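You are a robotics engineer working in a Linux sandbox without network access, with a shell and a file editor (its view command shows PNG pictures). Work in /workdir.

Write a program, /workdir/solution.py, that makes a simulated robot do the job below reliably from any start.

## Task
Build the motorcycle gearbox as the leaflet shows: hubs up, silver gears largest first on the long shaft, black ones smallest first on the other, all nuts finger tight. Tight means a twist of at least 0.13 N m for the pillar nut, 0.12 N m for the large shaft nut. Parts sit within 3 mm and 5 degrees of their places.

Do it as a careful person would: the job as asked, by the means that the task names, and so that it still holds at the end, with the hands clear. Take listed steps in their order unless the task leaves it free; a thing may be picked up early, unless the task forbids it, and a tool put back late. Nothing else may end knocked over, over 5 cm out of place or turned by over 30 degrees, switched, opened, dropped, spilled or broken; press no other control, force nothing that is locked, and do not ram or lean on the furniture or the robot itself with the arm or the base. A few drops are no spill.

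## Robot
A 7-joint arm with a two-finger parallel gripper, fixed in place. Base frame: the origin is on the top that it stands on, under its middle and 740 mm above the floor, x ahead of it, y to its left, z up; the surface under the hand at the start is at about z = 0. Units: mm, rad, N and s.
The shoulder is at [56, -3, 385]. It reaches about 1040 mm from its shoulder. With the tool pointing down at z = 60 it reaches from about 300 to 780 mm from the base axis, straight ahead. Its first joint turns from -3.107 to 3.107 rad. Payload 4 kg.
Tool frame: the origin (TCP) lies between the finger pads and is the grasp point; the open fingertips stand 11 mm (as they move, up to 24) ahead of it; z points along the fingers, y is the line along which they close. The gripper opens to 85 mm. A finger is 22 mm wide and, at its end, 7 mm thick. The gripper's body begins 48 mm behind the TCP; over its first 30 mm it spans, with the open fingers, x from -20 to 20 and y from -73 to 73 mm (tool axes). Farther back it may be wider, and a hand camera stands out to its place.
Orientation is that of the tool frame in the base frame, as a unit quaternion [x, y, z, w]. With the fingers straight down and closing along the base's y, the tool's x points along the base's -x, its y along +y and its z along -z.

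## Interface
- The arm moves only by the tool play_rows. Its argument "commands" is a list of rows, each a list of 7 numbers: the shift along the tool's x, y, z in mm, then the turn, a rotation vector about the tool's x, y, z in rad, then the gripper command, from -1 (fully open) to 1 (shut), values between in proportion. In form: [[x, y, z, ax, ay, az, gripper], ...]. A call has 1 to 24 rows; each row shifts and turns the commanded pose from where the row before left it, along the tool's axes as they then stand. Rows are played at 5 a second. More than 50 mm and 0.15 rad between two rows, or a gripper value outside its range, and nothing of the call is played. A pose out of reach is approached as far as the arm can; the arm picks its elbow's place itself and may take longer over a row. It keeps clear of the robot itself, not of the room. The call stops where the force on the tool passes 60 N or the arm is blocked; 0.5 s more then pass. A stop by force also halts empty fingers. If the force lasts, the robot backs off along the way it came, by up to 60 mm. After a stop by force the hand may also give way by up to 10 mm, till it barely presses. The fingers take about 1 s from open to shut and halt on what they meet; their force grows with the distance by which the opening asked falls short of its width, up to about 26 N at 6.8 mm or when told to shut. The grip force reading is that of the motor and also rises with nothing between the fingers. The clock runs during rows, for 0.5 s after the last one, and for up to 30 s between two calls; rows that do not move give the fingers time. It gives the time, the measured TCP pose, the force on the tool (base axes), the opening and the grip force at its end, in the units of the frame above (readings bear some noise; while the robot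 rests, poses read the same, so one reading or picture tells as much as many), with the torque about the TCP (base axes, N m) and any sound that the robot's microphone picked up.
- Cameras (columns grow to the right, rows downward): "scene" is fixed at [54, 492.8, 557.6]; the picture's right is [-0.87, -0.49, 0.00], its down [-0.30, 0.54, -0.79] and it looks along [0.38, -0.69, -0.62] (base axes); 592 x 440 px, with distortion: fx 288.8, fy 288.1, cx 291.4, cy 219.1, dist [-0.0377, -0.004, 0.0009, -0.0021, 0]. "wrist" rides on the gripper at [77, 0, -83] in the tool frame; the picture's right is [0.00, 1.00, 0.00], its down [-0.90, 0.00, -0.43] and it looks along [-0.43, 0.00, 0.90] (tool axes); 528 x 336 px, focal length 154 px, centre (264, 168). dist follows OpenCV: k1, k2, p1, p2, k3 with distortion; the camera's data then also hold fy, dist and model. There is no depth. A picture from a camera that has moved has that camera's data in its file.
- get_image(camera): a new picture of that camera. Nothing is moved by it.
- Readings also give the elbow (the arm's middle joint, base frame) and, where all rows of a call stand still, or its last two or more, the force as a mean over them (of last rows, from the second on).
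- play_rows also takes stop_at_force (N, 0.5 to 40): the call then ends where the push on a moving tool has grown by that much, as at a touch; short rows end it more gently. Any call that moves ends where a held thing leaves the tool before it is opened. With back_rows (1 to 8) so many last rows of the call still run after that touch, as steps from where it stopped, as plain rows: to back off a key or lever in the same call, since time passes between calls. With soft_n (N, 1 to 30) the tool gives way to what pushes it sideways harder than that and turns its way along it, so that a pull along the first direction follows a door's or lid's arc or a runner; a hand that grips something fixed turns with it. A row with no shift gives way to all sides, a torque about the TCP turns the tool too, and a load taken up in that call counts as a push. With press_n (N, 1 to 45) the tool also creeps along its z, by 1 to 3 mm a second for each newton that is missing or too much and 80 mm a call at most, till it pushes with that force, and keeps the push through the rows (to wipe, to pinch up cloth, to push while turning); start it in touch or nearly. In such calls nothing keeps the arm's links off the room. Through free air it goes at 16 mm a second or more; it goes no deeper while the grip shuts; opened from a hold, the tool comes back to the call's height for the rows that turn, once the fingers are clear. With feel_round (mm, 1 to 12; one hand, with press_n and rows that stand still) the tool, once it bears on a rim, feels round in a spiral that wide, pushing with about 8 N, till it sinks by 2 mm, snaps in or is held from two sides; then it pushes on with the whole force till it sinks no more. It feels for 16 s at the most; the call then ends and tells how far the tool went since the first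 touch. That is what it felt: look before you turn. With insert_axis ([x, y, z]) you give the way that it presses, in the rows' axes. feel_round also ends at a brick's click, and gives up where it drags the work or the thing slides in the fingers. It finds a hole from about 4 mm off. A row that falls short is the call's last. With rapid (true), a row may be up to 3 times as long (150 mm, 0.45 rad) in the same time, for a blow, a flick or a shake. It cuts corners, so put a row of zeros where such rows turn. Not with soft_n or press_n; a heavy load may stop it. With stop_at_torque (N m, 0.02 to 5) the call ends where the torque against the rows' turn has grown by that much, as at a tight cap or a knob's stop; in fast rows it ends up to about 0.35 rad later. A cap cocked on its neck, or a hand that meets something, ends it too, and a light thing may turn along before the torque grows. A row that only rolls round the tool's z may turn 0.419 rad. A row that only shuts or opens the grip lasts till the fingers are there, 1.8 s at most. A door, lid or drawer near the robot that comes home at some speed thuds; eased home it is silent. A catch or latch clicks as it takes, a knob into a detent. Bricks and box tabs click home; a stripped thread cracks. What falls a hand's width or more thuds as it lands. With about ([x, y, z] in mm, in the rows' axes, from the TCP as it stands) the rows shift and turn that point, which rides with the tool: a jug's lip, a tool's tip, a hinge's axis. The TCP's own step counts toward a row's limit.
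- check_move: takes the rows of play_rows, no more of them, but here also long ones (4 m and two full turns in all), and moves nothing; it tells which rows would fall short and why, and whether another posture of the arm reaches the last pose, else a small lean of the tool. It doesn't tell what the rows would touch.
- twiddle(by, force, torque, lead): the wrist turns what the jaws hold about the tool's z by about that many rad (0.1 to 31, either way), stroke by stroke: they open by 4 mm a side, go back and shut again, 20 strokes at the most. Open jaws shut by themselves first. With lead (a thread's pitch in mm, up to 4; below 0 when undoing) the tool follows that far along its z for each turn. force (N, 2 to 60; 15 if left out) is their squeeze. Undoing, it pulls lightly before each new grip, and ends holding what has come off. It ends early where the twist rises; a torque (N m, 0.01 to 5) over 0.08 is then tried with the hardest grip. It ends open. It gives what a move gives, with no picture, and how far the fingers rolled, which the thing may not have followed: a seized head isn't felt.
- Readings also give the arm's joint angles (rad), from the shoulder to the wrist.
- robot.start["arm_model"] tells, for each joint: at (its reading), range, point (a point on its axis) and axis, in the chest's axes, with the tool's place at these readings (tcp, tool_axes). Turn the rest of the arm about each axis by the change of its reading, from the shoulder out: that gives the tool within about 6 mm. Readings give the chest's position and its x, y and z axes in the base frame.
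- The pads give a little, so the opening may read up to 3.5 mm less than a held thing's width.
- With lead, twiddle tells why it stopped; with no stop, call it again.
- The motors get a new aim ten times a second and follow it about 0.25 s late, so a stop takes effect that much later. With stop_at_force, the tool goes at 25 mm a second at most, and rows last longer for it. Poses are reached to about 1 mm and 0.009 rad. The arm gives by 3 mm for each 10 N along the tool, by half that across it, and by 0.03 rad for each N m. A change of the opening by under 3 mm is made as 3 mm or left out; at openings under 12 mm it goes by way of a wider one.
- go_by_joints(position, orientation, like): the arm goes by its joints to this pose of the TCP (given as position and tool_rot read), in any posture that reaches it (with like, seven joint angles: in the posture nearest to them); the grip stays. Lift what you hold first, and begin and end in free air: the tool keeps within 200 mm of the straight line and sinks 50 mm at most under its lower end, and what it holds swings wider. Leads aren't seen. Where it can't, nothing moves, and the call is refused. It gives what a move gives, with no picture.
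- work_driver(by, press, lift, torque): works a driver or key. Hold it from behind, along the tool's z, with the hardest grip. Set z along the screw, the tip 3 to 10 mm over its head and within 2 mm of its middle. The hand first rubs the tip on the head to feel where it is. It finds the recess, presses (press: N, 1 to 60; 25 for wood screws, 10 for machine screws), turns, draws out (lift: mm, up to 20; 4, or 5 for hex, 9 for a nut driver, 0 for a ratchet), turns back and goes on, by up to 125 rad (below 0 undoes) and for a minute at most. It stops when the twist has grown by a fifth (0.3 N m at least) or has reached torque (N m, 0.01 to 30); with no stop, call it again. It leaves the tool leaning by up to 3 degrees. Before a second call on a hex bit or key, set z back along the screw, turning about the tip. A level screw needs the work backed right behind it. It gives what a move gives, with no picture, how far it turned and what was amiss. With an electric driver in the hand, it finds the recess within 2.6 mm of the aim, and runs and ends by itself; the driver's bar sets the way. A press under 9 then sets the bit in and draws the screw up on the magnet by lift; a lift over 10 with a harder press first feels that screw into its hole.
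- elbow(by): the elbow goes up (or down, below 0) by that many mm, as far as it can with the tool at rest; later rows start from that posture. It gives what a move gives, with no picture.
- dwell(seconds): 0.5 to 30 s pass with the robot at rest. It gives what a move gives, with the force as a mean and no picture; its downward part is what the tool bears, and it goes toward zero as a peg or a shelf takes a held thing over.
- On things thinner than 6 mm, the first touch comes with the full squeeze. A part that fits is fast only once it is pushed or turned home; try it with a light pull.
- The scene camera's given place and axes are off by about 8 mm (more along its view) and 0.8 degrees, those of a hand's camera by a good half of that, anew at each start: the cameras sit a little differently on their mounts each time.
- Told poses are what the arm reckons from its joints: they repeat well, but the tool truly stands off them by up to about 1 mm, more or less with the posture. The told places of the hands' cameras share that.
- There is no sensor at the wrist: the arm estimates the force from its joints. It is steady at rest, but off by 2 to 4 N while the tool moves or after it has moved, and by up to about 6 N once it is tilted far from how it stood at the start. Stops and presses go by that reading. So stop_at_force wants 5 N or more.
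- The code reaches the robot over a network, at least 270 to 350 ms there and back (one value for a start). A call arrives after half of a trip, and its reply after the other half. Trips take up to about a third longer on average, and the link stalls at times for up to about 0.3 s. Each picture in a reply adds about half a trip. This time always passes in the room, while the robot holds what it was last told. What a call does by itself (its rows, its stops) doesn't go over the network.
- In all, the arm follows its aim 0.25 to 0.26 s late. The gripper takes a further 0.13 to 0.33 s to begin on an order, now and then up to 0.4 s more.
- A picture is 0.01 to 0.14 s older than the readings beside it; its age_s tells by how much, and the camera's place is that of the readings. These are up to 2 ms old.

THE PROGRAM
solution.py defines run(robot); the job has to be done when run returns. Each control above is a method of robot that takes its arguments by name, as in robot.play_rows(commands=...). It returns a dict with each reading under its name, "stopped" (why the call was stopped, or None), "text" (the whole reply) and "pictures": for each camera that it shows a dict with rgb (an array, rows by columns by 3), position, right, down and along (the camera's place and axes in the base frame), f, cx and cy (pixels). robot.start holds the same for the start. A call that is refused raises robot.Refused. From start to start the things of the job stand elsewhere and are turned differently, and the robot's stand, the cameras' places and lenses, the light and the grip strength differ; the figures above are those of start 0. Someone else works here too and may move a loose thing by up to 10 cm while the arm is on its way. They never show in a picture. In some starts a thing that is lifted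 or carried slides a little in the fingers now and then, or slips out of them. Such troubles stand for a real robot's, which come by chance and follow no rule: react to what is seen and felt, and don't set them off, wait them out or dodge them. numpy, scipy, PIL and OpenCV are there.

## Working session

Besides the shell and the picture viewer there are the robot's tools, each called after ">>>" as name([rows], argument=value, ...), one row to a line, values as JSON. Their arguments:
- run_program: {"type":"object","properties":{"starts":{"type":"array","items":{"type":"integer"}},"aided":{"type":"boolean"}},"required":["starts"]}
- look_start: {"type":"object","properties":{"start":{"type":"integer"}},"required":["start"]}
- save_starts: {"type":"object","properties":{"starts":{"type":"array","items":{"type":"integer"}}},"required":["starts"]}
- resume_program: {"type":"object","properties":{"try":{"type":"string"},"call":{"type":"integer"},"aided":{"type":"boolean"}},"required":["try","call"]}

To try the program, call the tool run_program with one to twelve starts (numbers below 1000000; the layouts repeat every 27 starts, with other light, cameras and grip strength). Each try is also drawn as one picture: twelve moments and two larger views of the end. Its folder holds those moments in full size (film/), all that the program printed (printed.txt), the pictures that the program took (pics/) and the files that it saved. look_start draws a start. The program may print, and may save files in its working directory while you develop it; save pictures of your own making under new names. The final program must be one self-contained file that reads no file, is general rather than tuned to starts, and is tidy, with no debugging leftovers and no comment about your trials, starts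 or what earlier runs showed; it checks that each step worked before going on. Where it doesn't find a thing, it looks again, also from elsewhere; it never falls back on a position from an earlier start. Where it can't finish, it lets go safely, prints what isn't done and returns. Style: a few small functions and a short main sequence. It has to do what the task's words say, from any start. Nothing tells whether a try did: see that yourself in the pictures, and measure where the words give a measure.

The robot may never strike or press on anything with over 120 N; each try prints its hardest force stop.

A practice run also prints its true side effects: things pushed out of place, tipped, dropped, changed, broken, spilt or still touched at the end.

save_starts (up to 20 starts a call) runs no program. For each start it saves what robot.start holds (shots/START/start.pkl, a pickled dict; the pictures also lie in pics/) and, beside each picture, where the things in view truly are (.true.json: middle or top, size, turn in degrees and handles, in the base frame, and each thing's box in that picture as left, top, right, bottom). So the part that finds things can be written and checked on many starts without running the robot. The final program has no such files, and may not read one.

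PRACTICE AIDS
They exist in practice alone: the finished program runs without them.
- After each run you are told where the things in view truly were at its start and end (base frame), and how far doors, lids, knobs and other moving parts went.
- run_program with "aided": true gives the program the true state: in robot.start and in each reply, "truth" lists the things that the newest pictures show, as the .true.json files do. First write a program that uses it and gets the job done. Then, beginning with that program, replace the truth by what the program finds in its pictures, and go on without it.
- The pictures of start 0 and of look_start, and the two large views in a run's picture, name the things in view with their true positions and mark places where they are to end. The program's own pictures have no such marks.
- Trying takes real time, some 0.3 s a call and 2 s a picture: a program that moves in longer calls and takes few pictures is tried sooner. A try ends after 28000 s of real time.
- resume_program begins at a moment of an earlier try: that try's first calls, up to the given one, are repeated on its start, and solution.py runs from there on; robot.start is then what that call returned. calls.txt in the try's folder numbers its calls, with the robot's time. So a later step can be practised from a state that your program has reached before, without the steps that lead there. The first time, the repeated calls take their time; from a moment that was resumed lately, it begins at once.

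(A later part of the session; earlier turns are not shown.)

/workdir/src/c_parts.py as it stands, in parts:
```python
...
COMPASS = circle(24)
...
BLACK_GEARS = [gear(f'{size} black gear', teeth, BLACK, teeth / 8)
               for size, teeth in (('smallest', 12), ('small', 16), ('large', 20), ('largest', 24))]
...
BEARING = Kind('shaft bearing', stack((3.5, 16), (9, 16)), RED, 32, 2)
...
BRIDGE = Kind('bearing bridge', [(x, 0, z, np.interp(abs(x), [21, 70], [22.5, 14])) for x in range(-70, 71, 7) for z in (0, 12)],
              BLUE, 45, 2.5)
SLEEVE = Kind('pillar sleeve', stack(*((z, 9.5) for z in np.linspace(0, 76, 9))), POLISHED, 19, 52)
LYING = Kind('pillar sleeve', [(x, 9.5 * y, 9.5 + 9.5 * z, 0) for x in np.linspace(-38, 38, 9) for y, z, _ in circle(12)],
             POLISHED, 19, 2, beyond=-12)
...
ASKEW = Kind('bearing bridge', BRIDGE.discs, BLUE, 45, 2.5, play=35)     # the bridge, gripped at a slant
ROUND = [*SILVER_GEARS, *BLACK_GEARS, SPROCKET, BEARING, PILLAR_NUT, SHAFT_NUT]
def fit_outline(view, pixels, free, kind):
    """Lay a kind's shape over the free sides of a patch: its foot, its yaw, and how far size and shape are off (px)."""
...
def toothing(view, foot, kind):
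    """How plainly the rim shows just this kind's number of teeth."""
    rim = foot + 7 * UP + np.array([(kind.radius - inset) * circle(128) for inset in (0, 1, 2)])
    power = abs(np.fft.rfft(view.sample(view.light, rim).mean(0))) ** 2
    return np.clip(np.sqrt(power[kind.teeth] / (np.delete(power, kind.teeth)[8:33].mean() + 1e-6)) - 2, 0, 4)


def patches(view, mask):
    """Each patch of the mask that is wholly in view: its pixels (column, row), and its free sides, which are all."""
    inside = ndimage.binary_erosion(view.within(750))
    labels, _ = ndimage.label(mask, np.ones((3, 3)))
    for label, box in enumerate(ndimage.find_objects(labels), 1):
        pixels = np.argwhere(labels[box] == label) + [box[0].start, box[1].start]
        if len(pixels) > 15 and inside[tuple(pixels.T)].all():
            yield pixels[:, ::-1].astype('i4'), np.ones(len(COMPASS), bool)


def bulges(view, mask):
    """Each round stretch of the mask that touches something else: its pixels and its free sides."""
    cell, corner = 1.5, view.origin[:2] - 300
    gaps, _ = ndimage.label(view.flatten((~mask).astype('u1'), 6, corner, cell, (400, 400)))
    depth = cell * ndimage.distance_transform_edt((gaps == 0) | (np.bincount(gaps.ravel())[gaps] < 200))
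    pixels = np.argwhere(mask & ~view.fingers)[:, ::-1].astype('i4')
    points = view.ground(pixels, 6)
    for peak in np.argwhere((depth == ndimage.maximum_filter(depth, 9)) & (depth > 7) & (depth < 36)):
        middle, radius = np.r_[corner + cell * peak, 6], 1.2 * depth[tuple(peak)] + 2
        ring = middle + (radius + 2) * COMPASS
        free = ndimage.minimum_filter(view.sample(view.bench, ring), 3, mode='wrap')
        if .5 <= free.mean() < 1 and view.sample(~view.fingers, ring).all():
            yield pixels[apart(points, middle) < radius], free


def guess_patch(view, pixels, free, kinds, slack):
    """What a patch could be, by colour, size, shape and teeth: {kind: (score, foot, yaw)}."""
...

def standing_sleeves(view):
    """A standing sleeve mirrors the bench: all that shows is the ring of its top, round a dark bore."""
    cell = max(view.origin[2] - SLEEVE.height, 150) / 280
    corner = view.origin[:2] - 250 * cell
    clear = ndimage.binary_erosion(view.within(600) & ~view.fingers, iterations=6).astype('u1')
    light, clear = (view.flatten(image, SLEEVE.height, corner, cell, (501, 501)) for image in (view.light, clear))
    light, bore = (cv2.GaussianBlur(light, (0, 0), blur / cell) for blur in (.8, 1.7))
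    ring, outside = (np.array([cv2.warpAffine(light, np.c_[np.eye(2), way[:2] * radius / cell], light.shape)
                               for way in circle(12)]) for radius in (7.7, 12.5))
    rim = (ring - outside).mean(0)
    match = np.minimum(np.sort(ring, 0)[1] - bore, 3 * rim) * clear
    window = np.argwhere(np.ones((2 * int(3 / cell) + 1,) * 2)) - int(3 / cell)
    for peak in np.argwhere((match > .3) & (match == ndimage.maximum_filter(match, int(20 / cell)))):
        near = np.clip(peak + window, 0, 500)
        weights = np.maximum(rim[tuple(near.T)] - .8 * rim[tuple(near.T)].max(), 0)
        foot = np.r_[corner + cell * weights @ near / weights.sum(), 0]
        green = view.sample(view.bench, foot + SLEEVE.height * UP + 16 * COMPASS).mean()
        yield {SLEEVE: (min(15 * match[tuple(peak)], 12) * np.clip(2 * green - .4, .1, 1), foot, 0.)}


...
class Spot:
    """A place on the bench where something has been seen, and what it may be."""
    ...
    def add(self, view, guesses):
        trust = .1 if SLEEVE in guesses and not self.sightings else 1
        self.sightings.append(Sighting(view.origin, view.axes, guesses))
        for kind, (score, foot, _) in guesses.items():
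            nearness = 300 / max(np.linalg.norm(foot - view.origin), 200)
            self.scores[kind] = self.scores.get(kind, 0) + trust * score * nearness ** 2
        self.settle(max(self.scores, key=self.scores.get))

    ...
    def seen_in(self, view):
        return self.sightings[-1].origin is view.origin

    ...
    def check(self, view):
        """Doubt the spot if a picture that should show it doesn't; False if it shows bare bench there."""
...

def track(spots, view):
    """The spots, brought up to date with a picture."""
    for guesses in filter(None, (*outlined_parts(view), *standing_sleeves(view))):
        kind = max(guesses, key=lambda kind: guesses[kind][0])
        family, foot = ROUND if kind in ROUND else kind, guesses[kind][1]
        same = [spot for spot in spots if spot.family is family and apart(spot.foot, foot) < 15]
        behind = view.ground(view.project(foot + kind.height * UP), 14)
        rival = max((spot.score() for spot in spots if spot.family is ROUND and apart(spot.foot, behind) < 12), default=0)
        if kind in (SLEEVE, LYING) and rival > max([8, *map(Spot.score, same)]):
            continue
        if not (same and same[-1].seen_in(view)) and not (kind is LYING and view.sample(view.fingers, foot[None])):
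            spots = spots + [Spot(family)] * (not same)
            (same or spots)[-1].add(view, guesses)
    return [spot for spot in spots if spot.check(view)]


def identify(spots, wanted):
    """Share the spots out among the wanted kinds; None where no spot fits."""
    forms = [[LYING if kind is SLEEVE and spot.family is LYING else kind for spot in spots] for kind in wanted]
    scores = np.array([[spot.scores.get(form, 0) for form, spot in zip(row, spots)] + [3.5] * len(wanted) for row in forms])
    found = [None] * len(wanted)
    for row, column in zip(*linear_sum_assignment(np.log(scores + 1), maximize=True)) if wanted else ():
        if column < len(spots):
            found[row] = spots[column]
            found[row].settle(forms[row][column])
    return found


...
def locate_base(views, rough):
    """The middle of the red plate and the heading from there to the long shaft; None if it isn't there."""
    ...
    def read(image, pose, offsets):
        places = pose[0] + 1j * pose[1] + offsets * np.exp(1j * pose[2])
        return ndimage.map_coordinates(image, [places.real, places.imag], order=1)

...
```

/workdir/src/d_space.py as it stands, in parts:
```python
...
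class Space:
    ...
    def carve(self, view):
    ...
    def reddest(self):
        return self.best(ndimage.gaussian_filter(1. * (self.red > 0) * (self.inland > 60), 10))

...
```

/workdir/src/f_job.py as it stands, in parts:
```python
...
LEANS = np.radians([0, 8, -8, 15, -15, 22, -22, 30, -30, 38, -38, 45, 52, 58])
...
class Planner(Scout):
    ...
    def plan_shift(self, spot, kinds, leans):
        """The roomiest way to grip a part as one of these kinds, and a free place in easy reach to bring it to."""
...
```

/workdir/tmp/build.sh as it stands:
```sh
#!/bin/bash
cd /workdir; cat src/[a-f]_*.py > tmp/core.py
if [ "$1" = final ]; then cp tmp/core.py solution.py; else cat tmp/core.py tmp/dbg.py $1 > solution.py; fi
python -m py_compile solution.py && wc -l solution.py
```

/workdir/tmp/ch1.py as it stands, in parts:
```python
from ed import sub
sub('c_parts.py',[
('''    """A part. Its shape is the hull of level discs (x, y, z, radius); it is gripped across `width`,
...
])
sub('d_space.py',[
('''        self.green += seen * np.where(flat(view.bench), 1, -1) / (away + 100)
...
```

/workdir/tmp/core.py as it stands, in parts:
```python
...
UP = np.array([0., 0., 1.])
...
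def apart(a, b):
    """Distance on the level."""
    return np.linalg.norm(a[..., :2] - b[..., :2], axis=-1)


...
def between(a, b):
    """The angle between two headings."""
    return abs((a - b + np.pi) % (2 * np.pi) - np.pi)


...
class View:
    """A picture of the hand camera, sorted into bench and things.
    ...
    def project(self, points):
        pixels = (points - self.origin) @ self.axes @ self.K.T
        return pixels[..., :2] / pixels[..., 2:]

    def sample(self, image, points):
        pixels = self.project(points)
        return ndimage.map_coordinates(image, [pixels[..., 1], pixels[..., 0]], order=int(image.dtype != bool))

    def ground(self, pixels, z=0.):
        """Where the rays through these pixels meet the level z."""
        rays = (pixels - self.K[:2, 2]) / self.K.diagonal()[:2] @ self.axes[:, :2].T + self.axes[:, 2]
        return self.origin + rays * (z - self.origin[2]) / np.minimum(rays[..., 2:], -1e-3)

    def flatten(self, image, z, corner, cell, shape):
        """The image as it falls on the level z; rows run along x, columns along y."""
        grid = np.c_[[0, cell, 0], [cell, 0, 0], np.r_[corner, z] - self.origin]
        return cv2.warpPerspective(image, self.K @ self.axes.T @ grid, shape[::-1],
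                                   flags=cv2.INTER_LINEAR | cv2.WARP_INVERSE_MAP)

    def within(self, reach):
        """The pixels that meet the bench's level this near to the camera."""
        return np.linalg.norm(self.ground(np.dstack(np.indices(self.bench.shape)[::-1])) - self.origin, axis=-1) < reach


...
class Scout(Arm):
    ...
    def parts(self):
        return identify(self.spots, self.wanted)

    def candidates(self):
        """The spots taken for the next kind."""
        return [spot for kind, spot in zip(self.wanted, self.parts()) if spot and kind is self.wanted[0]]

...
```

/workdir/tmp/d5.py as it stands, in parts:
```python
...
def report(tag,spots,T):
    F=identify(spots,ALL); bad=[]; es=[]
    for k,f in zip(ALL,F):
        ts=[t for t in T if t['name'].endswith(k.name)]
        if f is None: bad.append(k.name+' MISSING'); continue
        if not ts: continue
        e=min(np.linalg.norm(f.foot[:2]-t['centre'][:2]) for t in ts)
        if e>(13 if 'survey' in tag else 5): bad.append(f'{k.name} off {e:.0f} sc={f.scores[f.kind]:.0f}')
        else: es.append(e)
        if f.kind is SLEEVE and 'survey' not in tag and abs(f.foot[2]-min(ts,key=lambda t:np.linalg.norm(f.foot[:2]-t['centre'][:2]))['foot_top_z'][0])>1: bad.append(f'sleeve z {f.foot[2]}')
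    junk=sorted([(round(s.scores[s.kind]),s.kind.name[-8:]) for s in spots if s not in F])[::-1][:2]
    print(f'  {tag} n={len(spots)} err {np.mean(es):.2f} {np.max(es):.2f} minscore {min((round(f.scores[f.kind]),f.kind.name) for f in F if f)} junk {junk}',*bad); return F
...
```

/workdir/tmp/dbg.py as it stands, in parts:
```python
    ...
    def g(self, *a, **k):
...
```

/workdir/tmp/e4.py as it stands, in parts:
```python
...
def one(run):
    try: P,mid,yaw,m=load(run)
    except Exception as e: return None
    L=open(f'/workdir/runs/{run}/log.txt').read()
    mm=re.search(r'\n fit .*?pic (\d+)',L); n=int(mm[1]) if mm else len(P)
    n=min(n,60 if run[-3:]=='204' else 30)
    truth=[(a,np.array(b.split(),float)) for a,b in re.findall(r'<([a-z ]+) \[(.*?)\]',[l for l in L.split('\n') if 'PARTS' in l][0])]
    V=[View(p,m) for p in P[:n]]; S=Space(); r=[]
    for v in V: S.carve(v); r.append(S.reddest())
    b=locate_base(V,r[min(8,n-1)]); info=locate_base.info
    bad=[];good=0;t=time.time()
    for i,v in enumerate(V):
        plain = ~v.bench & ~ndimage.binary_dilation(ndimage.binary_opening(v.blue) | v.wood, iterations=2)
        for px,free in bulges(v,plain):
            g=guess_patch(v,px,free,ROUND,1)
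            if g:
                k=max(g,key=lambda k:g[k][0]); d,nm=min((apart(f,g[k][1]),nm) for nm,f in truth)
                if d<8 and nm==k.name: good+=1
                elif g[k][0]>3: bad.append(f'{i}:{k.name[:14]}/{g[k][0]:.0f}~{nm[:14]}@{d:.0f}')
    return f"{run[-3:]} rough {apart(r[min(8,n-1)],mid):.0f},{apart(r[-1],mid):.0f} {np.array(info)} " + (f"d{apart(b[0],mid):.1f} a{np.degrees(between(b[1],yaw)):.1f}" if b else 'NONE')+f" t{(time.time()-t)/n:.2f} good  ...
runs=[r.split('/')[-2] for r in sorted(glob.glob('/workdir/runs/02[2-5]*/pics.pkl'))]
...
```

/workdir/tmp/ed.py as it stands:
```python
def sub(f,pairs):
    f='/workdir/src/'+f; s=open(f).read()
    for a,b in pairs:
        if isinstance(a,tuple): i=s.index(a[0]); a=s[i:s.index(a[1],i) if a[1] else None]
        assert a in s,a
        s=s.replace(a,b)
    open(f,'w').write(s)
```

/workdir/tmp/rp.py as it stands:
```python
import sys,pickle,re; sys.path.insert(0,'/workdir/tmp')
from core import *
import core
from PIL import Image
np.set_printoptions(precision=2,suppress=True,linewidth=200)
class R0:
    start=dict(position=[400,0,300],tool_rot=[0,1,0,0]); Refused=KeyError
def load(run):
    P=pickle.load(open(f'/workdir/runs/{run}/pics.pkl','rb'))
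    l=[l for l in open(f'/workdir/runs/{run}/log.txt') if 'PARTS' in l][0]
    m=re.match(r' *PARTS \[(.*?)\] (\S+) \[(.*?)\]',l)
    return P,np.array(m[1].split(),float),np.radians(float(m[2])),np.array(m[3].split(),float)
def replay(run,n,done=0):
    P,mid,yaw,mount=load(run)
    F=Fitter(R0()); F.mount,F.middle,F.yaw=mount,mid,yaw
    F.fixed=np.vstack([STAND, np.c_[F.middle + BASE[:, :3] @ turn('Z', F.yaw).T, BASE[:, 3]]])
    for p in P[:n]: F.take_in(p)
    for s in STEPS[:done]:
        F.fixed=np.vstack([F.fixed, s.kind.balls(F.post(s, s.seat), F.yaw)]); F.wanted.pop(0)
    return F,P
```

```bash
cd /workdir/tmp; cat > ch2.py <<'E'
from ed import sub
sub('c_parts.py',[
('''        middle, radius = np.r_[corner + cell * peak, 6], 1.2 * depth[tuple(peak)] + 2
        ring = middle + (radius + 2) * COMPASS
        free = ndimage.minimum_filter(view.sample(view.bench, ring), 3, mode='wrap')
        if .5 <= free.mean() < 1 and view.sample(~view.fingers, ring).all():
            yield pixels[apart(points, middle) < radius], free
''','''        middle, radius = np.r_[corner + cell * peak, 6], depth[tuple(peak)]
        neck = ndimage.map_coordinates(depth, (peak + .9 * radius / cell * COMPASS[:, :2]).T, order=1).max()
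        ring = middle + (1.2 * radius + 4) * COMPASS
        free = ndimage.minimum_filter(view.sample(view.bench, ring), 3, mode='wrap')
        if neck < .75 * radius and .5 <= free.mean() < 1 and view.sample(~view.fingers, ring).all():
            yield pixels[apart(points, middle) < 1.2 * radius + 2], free
''')])
sub('d_space.py',[('(self.inland > 60), 10))','(self.inland > 60), 13))')])
E
python ch2.py; ./build.sh; sed -i 's/ {bad\[:3\]}/ {[b for b in bad if int(b.split("@")[1])>8][:2]}/; s/return f"{run\[-3:\]} rough/far=[b for b in bad if int(b.split("@")[1])>8]\n    return f"{run[-3:]} rough/' e4.py; python - <<'E'
s=open('e4.py').read()
s=s.replace('bad {len(bad)} {[b for b in bad if int(b.split("@")[1])>8][:2]}','far {len(far)} {far[:2]}').replace(' {np.array(info)}','')
open('e4.py','w').write(s)
E
OMP_NUM_THREADS=1 OPENBLAS_NUM_THREADS=1 python e4.py | cut -c1-150
cat > e5.py <<'E'
from rp import *
for run,xy,lo,hi in (('025_start194',(325,381),59,100),('025_start206',(506,-24),0,90),('025_start208',(469,94),0,80),('025_start209',(328,289),0,95)):
    P,mid,yaw,m=load(run); spots=[]; n=0
    for p in P[lo:hi]: spots=track(spots,View(p,m))
    for s in spots:
        if apart(s.foot,np.array(xy))<60: print(run,s.kind.name,s.foot,{k.name:round(v) for k,v in s.scores.items()},len(s.sightings), np.std([g[s.kind][1] for _,_,g in s.sightings if s.kind in g],0))
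E
OMP_NUM_THREADS=1 python e5.py
```

```text
1176 solution.py
136 rough 13,40 d0.1 a0.0 t0.04 good 7 far 0 []
139 rough 25,28 d0.1 a0.0 t0.06 good 9 far 0 []
141 rough 43,36 d0.1 a0.0 t0.04 good 11 far 0 []
142 rough 21,35 d0.1 a0.0 t0.05 good 9 far 1 ['10:pillar nut/6~small black ge@47']
145 rough 25,41 d0.1 a0.0 t0.04 good 5 far 0 []
147 rough 5,28 d0.0 a0.0 t0.04 good 10 far 0 []
148 rough 9,15 d0.0 a0.0 t0.02 good 6 far 0 []
151 rough 29,10 d0.1 a0.0 t0.05 good 19 far 0 []
153 rough 8,43 d0.1 a0.0 t0.04 good 6 far 1 ['1:pillar nut/9~pillar nut@40']
156 rough 35,46 d0.0 a0.0 t0.04 good 5 far 1 ['5:smallest silve/6~pillar sleeve@22']
157 rough 26,8 d0.2 a0.0 t0.02 good 5 far 0 []
159 rough 20,37 d0.2 a0.0 t0.05 good 16 far 0 []
164 rough 30,44 d0.3 a0.0 t0.04 good 10 far 0 []
167 rough 34,43 d0.2 a0.1 t0.05 good 18 far 0 []
170 rough 53,47 d0.1 a0.0 t0.04 good 19 far 2 ['8:pillar nut/7~small silver g@54', '16:pillar nut/7~front sprocket@70']
171 rough 14,28 d0.2 a0.0 t0.05 good 22 far 0 []
189 rough 45,33 d0.0 a0.0 t0.03 good 7 far 0 []
191 rough 21,42 d0.0 a0.0 t0.04 good 11 far 0 []
192 rough 47,15 d0.0 a0.0 t0.03 good 12 far 1 ['9:smallest silve/3~pillar sleeve@47']
194 rough 16,24 d0.1 a0.0 t0.04 good 11 far 0 []
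197 rough 22,40 d0.1 a0.0 t0.04 good 14 far 0 []
198 rough 24,13 d0.1 a0.0 t0.03 good 8 far 0 []
200 rough 42,36 d0.1 a0.0 t0.06 good 12 far 0 []
203 rough 19,36 d0.1 a0.0 t0.06 good 11 far 0 []
204 rough 324,324 d328.4 a173.8 t0.02 good 7 far 0 []
206 rough 39,43 d0.1 a0.0 t0.03 good 4 far 10 ['0:front sprocket/13~large silver g@81', '0:front sprocket/12~large silver g@81']
208 rough 28,46 d0.1 a0.0 t0.03 good 16 far 0 []
209 rough 28,33 d0.1 a0.0 t0.02 good 16 far 0 []
025_start194 shaft bearing [323.44 381.06   0.  ] {'shaft bearing': 11} 2 [0.25 0.03 0.  ]
025_start194 pillar sleeve [281.81 390.15   0.  ] {'pillar sleeve': 0} 1 [0. 0. 0.]
025_start194 bearing bridge [347.12 337.4    0.  ] {'bearing bridge': 2} 1 [0. 0. 0.]
025_start194 pillar nut [368.77 366.42   0.  ] {'pillar nut': 3} 1 [0. 0. 0.]
025_start194 pillar nut [346.97 427.76   0.  ] {'pillar nut': 4} 1 [0. 0. 0.]
025_start206 front sprocket [505.54 -24.49   0.  ] {'largest silver gear': 48, 'large silver gear': 57, 'small silver gear': 1, 'front sprocket': 121, 'largest black gear': 2} 20 [0.82 0.72 0.  ]
025_start206 pillar sleeve [503.41 -23.11   0.  ] {'pillar sleeve': 0} 1 [0. 0. 0.]
025_start206 shaft bearing [516.07  22.95   0.  ] {'shaft bearing': 4} 1 [0. 0. 0.]
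025_start206 pillar sleeve [468.92 -48.87   0.  ] {'pillar sleeve': 5} 1 [0. 0. 0.]
025_start208 largest silver gear [459.39  83.41   0.  ] {'largest silver gear': 0} 1 [0. 0. 0.]
025_start208 pillar sleeve [453.44  70.76   0.  ] {'pillar sleeve': 271} 36 [3.78 2.3  0.  ]
025_start208 pillar sleeve [483.54  90.47   0.  ] {'pillar sleeve': 0} 1 [0. 0. 0.]
025_start209 pillar sleeve [347.74 259.75   0.  ] {'pillar sleeve': 217} 33 [2.65 2.98 0.  ]
025_start209 largest silver gear [340.92 281.81   0.  ] {'largest silver gear': 1} 5 [1.73 3.32 0.  ]
```

```bash
cd /workdir/tmp; cat > e6.py <<'E'
from rp import *
rows=[]
for run,xy,idx in (('025_start194',(325,381),(195,217,218,116)),('025_start208',(469,94),(71,16,14,37)),('025_start209',(328,289),(88,87,81,93))):
    P,mid,yaw,m=load(run); ims=[]
    for i in idx:
        view=View(P[i],m); mask = ~view.bench & ~ndimage.binary_dilation(ndimage.binary_opening(view.blue) | view.wood, iterations=2)
        cell, corner = 1.5, view.origin[:2] - 300
        gaps, _ = ndimage.label(view.flatten((~mask).astype('u1'), 6, corner, cell, (400, 400)))
        depth = cell * ndimage.distance_transform_edt((gaps == 0) | (np.bincount(gaps.ravel())[gaps] < 200))
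        pixels = np.argwhere(mask & ~view.fingers)[:, ::-1].astype('i4'); points = view.ground(pixels, 6)
        c=(np.array(xy)-corner)/cell
        im=cv2.getRectSubPix(np.dstack([depth/25,depth>0,view.flatten((view.tone<-.35).astype('f4'),6,corner,cell,(400,400))]).astype('f4'),(70,70),(c[1],c[0])); ims.append(cv2.resize(im,None,fx=3,fy=3,interpolation=0))
        for peak in np.argwhere((depth == ndimage.maximum_filter(depth, 9)) & (depth > 7) & (depth < 36)):
            middle, radius = np.r_[corner + cell * peak, 6], depth[tuple(peak)]
            if apart(middle,np.array(xy))>20: continue
            neck = ndimage.map_coordinates(depth, (peak + .9 * radius / cell * COMPASS[:, :2]).T, order=1).max()
            ring = middle + (1.2 * radius + 4) * COMPASS
            free = ndimage.minimum_filter(view.sample(view.bench, ring), 3, mode='wrap')
            px=pixels[apart(points, middle) < 1.2 * radius + 2]
            g=guess_patch(view,px,free,ROUND,1) if free.sum()>4 else {}
            k=BEARING if '194' in run else BLACK_GEARS[1] if '208' in run else BLACK_GEARS[2]
            tone, tint = view.tone[px[:, 1], px[:, 0]], view.tint[px[:, 1], px[:, 0]]
            colour = np.array([np.percentile(tone, 85), max(np.percentile(tint[:, 0], 10), -.5), np.median(tint[:, 1])])
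            print(run[-3:],i,middle[:2],round(radius,1),'neck',round(neck/radius,2),'free',free.sum(),colour,np.array(fit_outline(view,px,free,k)[2:]),{k.name:(round(v[0]),v[1][:2]) for k,v in g.items()})
    rows.append(np.hstack(ims))
Image.fromarray((np.vstack(rows).clip(0,1)*255).astype('u1')).save('m.png')
E
OMP_NUM_THREADS=1 python e6.py
```

```text
194 195 [323.41 380.48] 16.5 neck 0.64 free 16 [ 0.91 -0.5  -0.13] [0.64 0.39] {'shaft bearing': (7, array([322.66, 381.14]))}
194 217 [322.23 380.28] 17.5 neck 0.78 free 15 [ 1.01 -0.5  -0.18] [0.93 0.42] {'shaft bearing': (4, array([322.42, 380.7 ]))}
194 218 [323.46 381.25] 17.1 neck 0.7 free 15 [ 0.66 -0.5  -0.13] [0.68 0.17] {'shaft bearing': (8, array([322.96, 381.24]))}
194 116 [322.01 380.4 ] 17.5 neck 0.78 free 15 [ 0.6  -0.5  -0.12] [0.98 0.35] {'shaft bearing': (7, array([322.32, 380.86]))}
208 71 [468.47  93.88] 16.2 neck 0.78 free 16 [-0.33 -0.19 -0.11] [-0.11  0.62] {'small black gear': (10, array([468.31,  92.68]))}
208 16 [455.6   80.28] 15.7 neck 0.97 free 4 [ 0.83 -0.2  -0.17] [15.48  0.15] {}
208 16 [466.1   92.28] 15.9 neck 0.94 free 14 [ 0.35 -0.19 -0.14] [0.17 0.22] {'smallest silver gear': (6, array([466.92,  93.08])), 'small black gear': (0, array([466.93,  93.07]))}
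208 16 [467.6   93.78] 15.9 neck 0.92 free 15 [-0.19 -0.2  -0.13] [0.11 0.22] {'smallest silver gear': (1, array([467.38,  93.3 ])), 'small black gear': (7, array([467.4 ,  93.32])), 'large black gear': (3, array([467.46,  93.37]))}
208 14 [455.3   80.26] 15.4 neck 0.92 free 5 [ 1.06 -0.2  -0.15] [0.55 0.39] {'smallest silver gear': (2, array([456.46,  80.57]))}
208 14 [468.8   93.76] 15.3 neck 0.88 free 16 [-0.45 -0.19 -0.11] [-0.1   0.32] {'small black gear': (11, array([468.17,  93.  ])), 'large black gear': (3, array([468.18,  93.  ]))}
208 37 [465.83  91.37] 15.4 neck 0.96 free 14 [-0.41 -0.21 -0.11] [0.06 0.17] {'small black gear': (7, array([467.57,  93.06])), 'large black gear': (4, array([467.57,  93.06]))}
209 88 [328.08 287.35] 21.1 neck 0.99 free 14 [-0.46 -0.22 -0.16] [-0.04  0.33] {'large black gear': (8, array([329.95, 285.99])), 'largest black gear': (1, array([330.17, 285.81]))}
209 87 [328.31 286.87] 21.5 neck 1.07 free 13 [ 0.09 -0.2  -0.17] [0.98 0.37] {'small silver gear': (5, array([329.32, 285.43])), 'large black gear': (0, array([331.13, 282.44])), 'largest black gear': (3, array([331.38, 282.01]))}
209 87 [329.81 283.87] 21.5 neck 1.14 free 10 [ 0.08 -0.2  -0.17] [1.35 0.43] {'large silver gear': (0, array([330.11, 283.38])), 'small silver gear': (3, array([330.11, 283.38])), 'largest black gear': (3, array([332.14, 280.01]))}
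209 81 [327.02 290.08] 20.8 neck 1.0 free 10 [-0.26 -0.2  -0.16] [-0.34  0.58] {'small black gear': (0, array([329.32, 286.9 ])), 'large black gear': (5, array([330.13, 285.97])), 'largest black gear': (0, array([330.42, 285.65]))}
209 93 [330.32 285.6 ] 21.2 neck 0.81 free 12 [ 0.65 -0.2  -0.19] [0.11 0.25] {'small silver gear': (6, array([330.09, 286.41])), 'smallest silver gear': (3, array([332.76, 283.19]))}
209 93 [336.32 275.1 ] 20.4 neck 0.91 free 3 [ 1.05 -0.19 -0.19] [1.78 0.  ] {}
```

View /workdir/tmp/m.png

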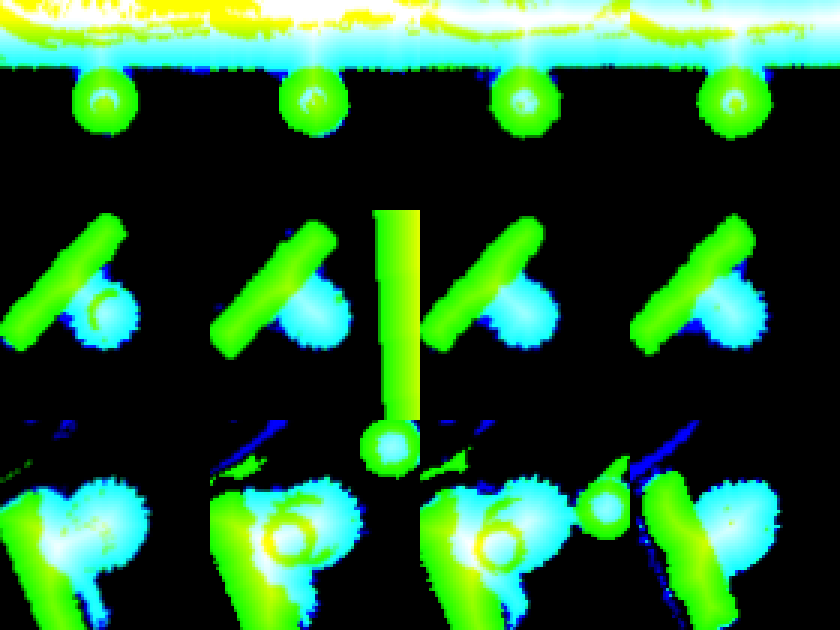

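```bash
cd /workdir/tmp; cat > ch3.py <<'E'
from ed import sub
sub('c_parts.py',[
(('def patches(view, mask)','def standing_sleeves'),'''def guess_patch(view, pixels, free, kinds, slack=1):
    """What a patch could be, by colour, size, shape and teeth: {kind: (score, foot, yaw)}."""
    tone, tint = view.tone[pixels[:, 1], pixels[:, 0]], view.tint[pixels[:, 1], pixels[:, 0]]
    colour = np.array([np.percentile(tone, 85), max(np.percentile(tint[:, 0], 10), -.5), np.median(tint[:, 1])])
    guesses = {}
    for kind in kinds:
        score = 14 - np.sum(((colour - kind.colour[:3]) / [.27, .08, .08] / slack) ** 2)
        if score > 0:
            foot, yaw, size, shape = fit_outline(view, pixels, free, kind)
            score -= (((size - kind.colour[3]) / .55) ** 2 + (shape / .5) ** 2) / slack ** 2
        if score > 0:
            guesses[kind] = free.mean() * (score + (2 * toothing(view, foot, kind) if kind.teeth else 0)), foot, yaw
    return guesses


def patches(view, mask, kinds, slack):
    """Guesses for each patch of the mask that is wholly in view."""
    inside = ndimage.binary_erosion(view.within(750))
    labels, _ = ndimage.label(mask, np.ones((3, 3)))
    for label, box in enumerate(ndimage.find_objects(labels), 1):
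        pixels = np.argwhere(labels[box] == label) + [box[0].start, box[1].start]
        if len(pixels) > 15 and inside[tuple(pixels.T)].all():
            yield guess_patch(view, pixels[:, ::-1].astype('i4'), np.ones(len(COMPASS), bool), kinds, slack)


def bulges(view, mask):
    """Guesses for each round stretch of the mask that touches something else."""
    cell, corner = 1.5, view.origin[:2] - 300
    gaps, _ = ndimage.label(view.flatten((~mask).astype('u1'), 6, corner, cell, (400, 400)))
    depth = cell * ndimage.distance_transform_edt((gaps == 0) | (np.bincount(gaps.ravel())[gaps] < 200))
    pixels = np.argwhere(mask)[:, ::-1].astype('i4')
    points = view.ground(pixels, 6)
    for peak in np.argwhere((depth == ndimage.maximum_filter(depth, 9)) & (depth > 8) & (depth < 36)):
        middle, bound = np.r_[corner + cell * peak, 6], 1.2 * depth[tuple(peak)]
        ring = middle + (bound + 4) * COMPASS
        free = ndimage.minimum_filter(view.sample(view.bench, ring), 3, mode='wrap')
        if .5 <= free.mean() < 1 and view.sample(~view.fingers, ring).all():
            yield guess_patch(view, pixels[apart(points, middle) < bound + 2], free,
                              [kind for kind in ROUND if kind.radius < bound])


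def outlined_parts(view):
    plain = ~view.bench & ~ndimage.binary_dilation(ndimage.binary_opening(view.blue) | view.wood, iterations=2)
    bright = ndimage.binary_opening(plain & (view.tone > .1) & (view.tint[..., 0] > -.33) & (view.tint[..., 1] < 0))
    return [*patches(view, plain, ROUND, 1), *bulges(view, plain & (view.tone < .1)), *bulges(view, plain),
            *patches(view, view.blue, [BRIDGE], 2), *patches(view, bright, [LYING], 2)]


''')])
s=open('e4.py').read()
s=s.replace('''for px,free in bulges(v,plain):
            g=guess_patch(v,px,free,ROUND,1)''','''for g in [*bulges(v,plain),*bulges(v,plain&(v.tone<.1))]:''').replace("b=locate_base(V,r[min(8,n-1)]); info=locate_base.info","b=None").replace("S.carve(v); r.append(S.reddest())","r.append(mid)")
s=s.replace('''f"{run[-3:]} rough {apart(r[min(8,n-1)],mid):.0f},{apart(r[-1],mid):.0f} " + (f"d{apart(b[0],mid):.1f} a{np.degrees(between(b[1],yaw)):.1f}" if b else 'NONE')+''','''run[-3:]+''').replace('far {len(far)}','wrong {len(bad)-len(far)} far {len(far)}')
open('e4b.py','w').write(s)
E
python ch3.py; sed -i '/locate_base.info/d' ../src/c_parts.py; ./build.sh; OMP_NUM_THREADS=1 OPENBLAS_NUM_THREADS=1 python e4b.py | cut -c1-130; OMP_NUM_THREADS=1 python e5.py
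```

```text
1174 solution.py
136 t0.06 good 11 wrong 5 far 7 ['16:pillar nut/7~pillar nut@102', '16:pillar nut/6~pillar nut@102']
139 t0.09 good 13 wrong 0 far 0 []
141 t0.10 good 27 wrong 11 far 1 ['2:pillar nut/6~largest black @69']
142 t0.10 good 14 wrong 2 far 5 ['10:pillar nut/6~small black ge@47', '16:pillar nut/7~large silver g@52']
145 t0.08 good 16 wrong 2 far 7 ['14:pillar nut/5~large silver g@64', '14:pillar nut/5~large silver g@64']
147 t0.09 good 23 wrong 0 far 2 ['18:pillar nut/3~shaft bearing@75', '18:pillar nut/5~shaft bearing@74']
148 t0.10 good 25 wrong 7 far 4 ['4:pillar nut/4~largest silver@49', '17:pillar nut/6~smallest silve@49']
151 t0.09 good 35 wrong 2 far 3 ['3:pillar nut/6~smallest black@49', '3:pillar nut/5~smallest black@49']
153 t0.07 good 13 wrong 4 far 6 ['1:pillar nut/9~pillar nut@40', '10:pillar nut/5~shaft bearing@57']
156 t0.10 good 5 wrong 5 far 6 ['5:smallest silve/6~pillar sleeve@22', '16:pillar nut/5~shaft bearing@58']
157 t0.11 good 18 wrong 1 far 1 ['20:pillar nut/4~front sprocket@181']
159 t0.05 good 31 wrong 4 far 5 ['19:pillar nut/3~front sprocket@50', '19:pillar nut/4~front sprocket@50']
164 t0.05 good 23 wrong 9 far 9 ['13:pillar nut/5~shaft bearing@87', '17:pillar nut/7~shaft bearing@51']
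167 t0.11 good 40 wrong 9 far 14 ['14:pillar nut/7~smallest silve@68', '17:pillar nut/6~smallest silve@62']
170 t0.10 good 45 wrong 8 far 6 ['8:pillar nut/7~small silver g@54', '14:pillar nut/5~front sprocket@104']
171 t0.10 good 41 wrong 8 far 2 ['2:pillar nut/4~smallest silve@121', '11:pillar nut/6~smallest black@73']
189 t0.08 good 12 wrong 0 far 3 ['13:pillar nut/4~smallest black@38', '13:pillar nut/6~smallest black@34']
191 t0.09 good 21 wrong 7 far 14 ['14:pillar nut/4~shaft bearing@62', '14:pillar nut/4~shaft bearing@62']
192 t0.08 good 20 wrong 7 far 2 ['13:pillar nut/6~pillar nut@44', '13:pillar nut/6~pillar nut@46']
194 t0.13 good 22 wrong 0 far 19 ['4:pillar nut/4~small silver g@80', '4:pillar nut/5~small silver g@80']
197 t0.06 good 20 wrong 3 far 6 ['15:pillar nut/6~front sprocket@53', '15:pillar nut/5~front sprocket@55']
198 t0.06 good 27 wrong 6 far 11 ['4:pillar nut/4~shaft bearing@103', '12:pillar nut/4~small black ge@66']
200 t0.08 good 18 wrong 3 far 0 []
203 t0.05 good 14 wrong 8 far 2 ['19:pillar nut/6~small silver g@136', '19:pillar nut/7~small silver g@138']
204 t0.05 good 11 wrong 16 far 24 ['11:pillar nut/5~smallest silve@74', '11:pillar nut/3~smallest silve@74']
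206 t0.09 good 10 wrong 2 far 16 ['0:front sprocket/13~large silver g@81', '0:front sprocket/12~large silver g@81']
208 t0.11 good 30 wrong 10 far 50 ['2:small black ge/8~pillar sleeve@26', '2:small black ge/8~pillar sleeve@26']
209 t0.09 good 36 wrong 10 far 32 ['0:small silver g/7~pillar sleeve@32', '0:small silver g/7~pillar sleeve@31']
025_start194 shaft bearing [321.98 381.29   0.  ] {'shaft bearing': 27} 7 [1.12 0.45 0.  ]
025_start194 pillar sleeve [281.81 390.15   0.  ] {'pillar sleeve': 0} 1 [0. 0. 0.]
025_start194 bearing bridge [347.12 337.4    0.  ] {'bearing bridge': 2} 1 [0. 0. 0.]
025_start194 pillar nut [368.77 366.42   0.  ] {'pillar nut': 3} 1 [0. 0. 0.]
025_start194 pillar nut [346.97 427.76   0.  ] {'pillar nut': 4} 1 [0. 0. 0.]
025_start206 front sprocket [505.54 -24.49   0.  ] {'largest silver gear': 41, 'large silver gear': 61, 'small silver gear': 3, 'front sprocket': 103, 'largest black gear': 11, 'large black gear': 1} 23 [0.66 0.71 0.  ]
025_start206 pillar sleeve [503.41 -23.11   0.  ] {'pillar sleeve': 0} 1 [0. 0. 0.]
025_start206 shaft bearing [516.07  22.95   0.  ] {'shaft bearing': 4} 1 [0. 0. 0.]
025_start206 pillar sleeve [468.92 -48.87   0.  ] {'pillar sleeve': 5} 1 [0. 0. 0.]
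025_start208 small black gear [468.31  92.68   0.  ] {'largest silver gear': 0, 'smallest black gear': 27, 'small black gear': 119, 'large shaft nut': 19, 'smallest silver gear': 2, 'large black gear': 5} 23 [1.16 1.02 0.  ]
025_start208 pillar sleeve [453.44  70.76   0.  ] {'pillar sleeve': 271} 36 [3.78 2.3  0.  ]
025_start208 pillar sleeve [483.54  90.47   0.  ] {'pillar sleeve': 0} 1 [0. 0. 0.]
025_start209 large black gear [330.07 285.03   0.  ] {'small black gear': 1, 'large black gear': 2, 'small silver gear': 0, 'smallest silver gear': 0, 'largest black gear': 0} 6 [0.73 1.35 0.  ]
025_start209 pillar sleeve [347.74 259.75   0.  ] {'pillar sleeve': 217} 33 [2.65 2.98 0.  ]
025_start209 large black gear [328.88 285.45   0.  ] {'largest silver gear': 2, 'small black gear': 9, 'large black gear': 90, 'largest black gear': 17, 'smallest silver gear': 4, 'small silver gear': 5} 19 [0.69 1.49 0.  ]
025_start209 large black gear [329.95 285.99   0.  ] {'largest silver gear': 0, 'large black gear': 19, 'largest black gear': 7, 'small black gear': 1} 4 [0.9 2.  0. ]
```

```bash
cd /workdir/tmp; cat > ch4.py <<'E'
from ed import sub
sub('c_parts.py',[
(('def track(spots','def identify'),'''def track(spots, view):
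    """The spots, brought up to date with a picture."""
    for guesses in filter(None, (*outlined_parts(view), *standing_sleeves(view))):
        kind = max(guesses, key=lambda kind: guesses[kind][0])
        family, foot = ROUND if kind in ROUND else kind, guesses[kind][1]
        same = [spot for spot in spots if spot.family is family and apart(spot.foot, foot) < 15]
        behind = view.ground(view.project(foot + kind.height * UP), 14)
        rival = max((spot.score() for spot in spots if spot.family is ROUND and apart(spot.foot, behind) < 12), default=0)
        if kind in (SLEEVE, LYING) and rival > max([8, *map(Spot.score, same)]):
            continue
        if not any(spot.seen_in(view) for spot in same) and not (kind is LYING and view.sample(view.fingers, foot[None])):
            spots = [spot for spot in spots if spot not in same] + [max(same, key=Spot.score, default=Spot(family))]
            spots[-1].add(view, guesses)
    return [spot for spot in spots if spot.check(view)]


''')])
E
python ch4.py; ./build.sh; cat > e7.py <<'E'
from rp import *
for a in sys.argv[1:]:
    run,n,done=a.split(','); F,P=replay(run,int(n),int(done)); parts=F.parts(); print(run)
    print('; '.join(f'{k.name} '+(f'{s.foot[:2].round()} {s.score():.0f}' if s else 'NONE') for k,s in zip(F.wanted,parts)))
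    print('   others:','; '.join(f'{s.kind.name} {s.foot[:2].round()} {s.score():.0f}' for s in F.spots if s not in parts and s.score()>4))
E
grep -m3 -n "^ fit" ../runs/025_start208/log.txt ../runs/025_start209/log.txt | cut -c1-120;  OMP_NUM_THREADS=1 python e7.py 025_start208,22,0 025_start209,22,0
```

```text
1174 solution.py
../runs/025_start208/log.txt:145: fit largest silver gear@21 [call 166 t=375 pic 69]
../runs/025_start208/log.txt:166: fit smallest black gear@-21 [call 181 t=412 pic 71]
../runs/025_start208/log.txt:187: fit large silver gear@21 [call 195 t=448 pic 73]
../runs/025_start209/log.txt:149: fit largest silver gear@21 [call 178 t=426 pic 71]
../runs/025_start209/log.txt:169: fit smallest black gear@-21 [call 198 t=484 pic 73]
../runs/025_start209/log.txt:190: fit large silver gear@21 [call 212 t=522 pic 75]
025_start208
largest silver gear [ 348. -242.] 45; smallest black gear [471.  10.] 99; large silver gear [ 204. -352.] 54; small black gear [468.  94.] 55; small silver gear [ 108. -291.] 59; large black gear [370. 216.] 76; smallest silver gear [  31. -246.] 39; largest black gear [666. 262.] 28; pillar sleeve [529. -17.] 35; pillar sleeve [454.  72.] 99; bearing bridge [575.  27.] 56; shaft bearing [ 409. -106.] 80; shaft bearing [ 342. -138.] 83; pillar nut [ 164. -205.] 56; pillar nut [424. 272.] 29; front sprocket [  89. -424.] 52; large shaft nut [  95. -176.] 45
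   others: pillar sleeve [1002.   72.] 4; pillar sleeve [ 440. -287.] 6
025_start209
largest silver gear [ 593. -162.] 43; smallest black gear [169. 109.] 50; large silver gear [ 695. -370.] 22; small black gear [154. 472.] 54; small silver gear [498. 106.] 75; large black gear [330. 284.] 32; smallest silver gear [ 455. -339.] 37; largest black gear [ 53. 264.] 34; pillar sleeve [348. 265.] 56; pillar sleeve [263. 379.] 20; bearing bridge [296. 191.] 81; shaft bearing [ 707. -259.] 29; shaft bearing [ 803. -208.] 28; pillar nut [226. -13.] 80; pillar nut [503.  -3.] 89; front sprocket [817. -13.] 30; large shaft nut [ 653. -236.] 37
   others: 
```

```bash
cd /workdir/tmp; cat > e3.py <<'E'
from rp import *
F,P=replay('025_start191',42,10)
spot=F.candidates()[0]; k,t,pl=F.plan_shift(spot,[BRIDGE,ASKEW],LEANS); print(k is ASKEW,t,pl)
E
OMP_NUM_THREADS=1 python e3.py
```

```text
True Way(worth=np.float64(-2.513481447413447), gap=np.float64(0.3209390072566558), heading=np.float64(-1.8423185081041), lean=np.float64(-0.2617993877991494), extent=0) [500. -16.   0.]
```

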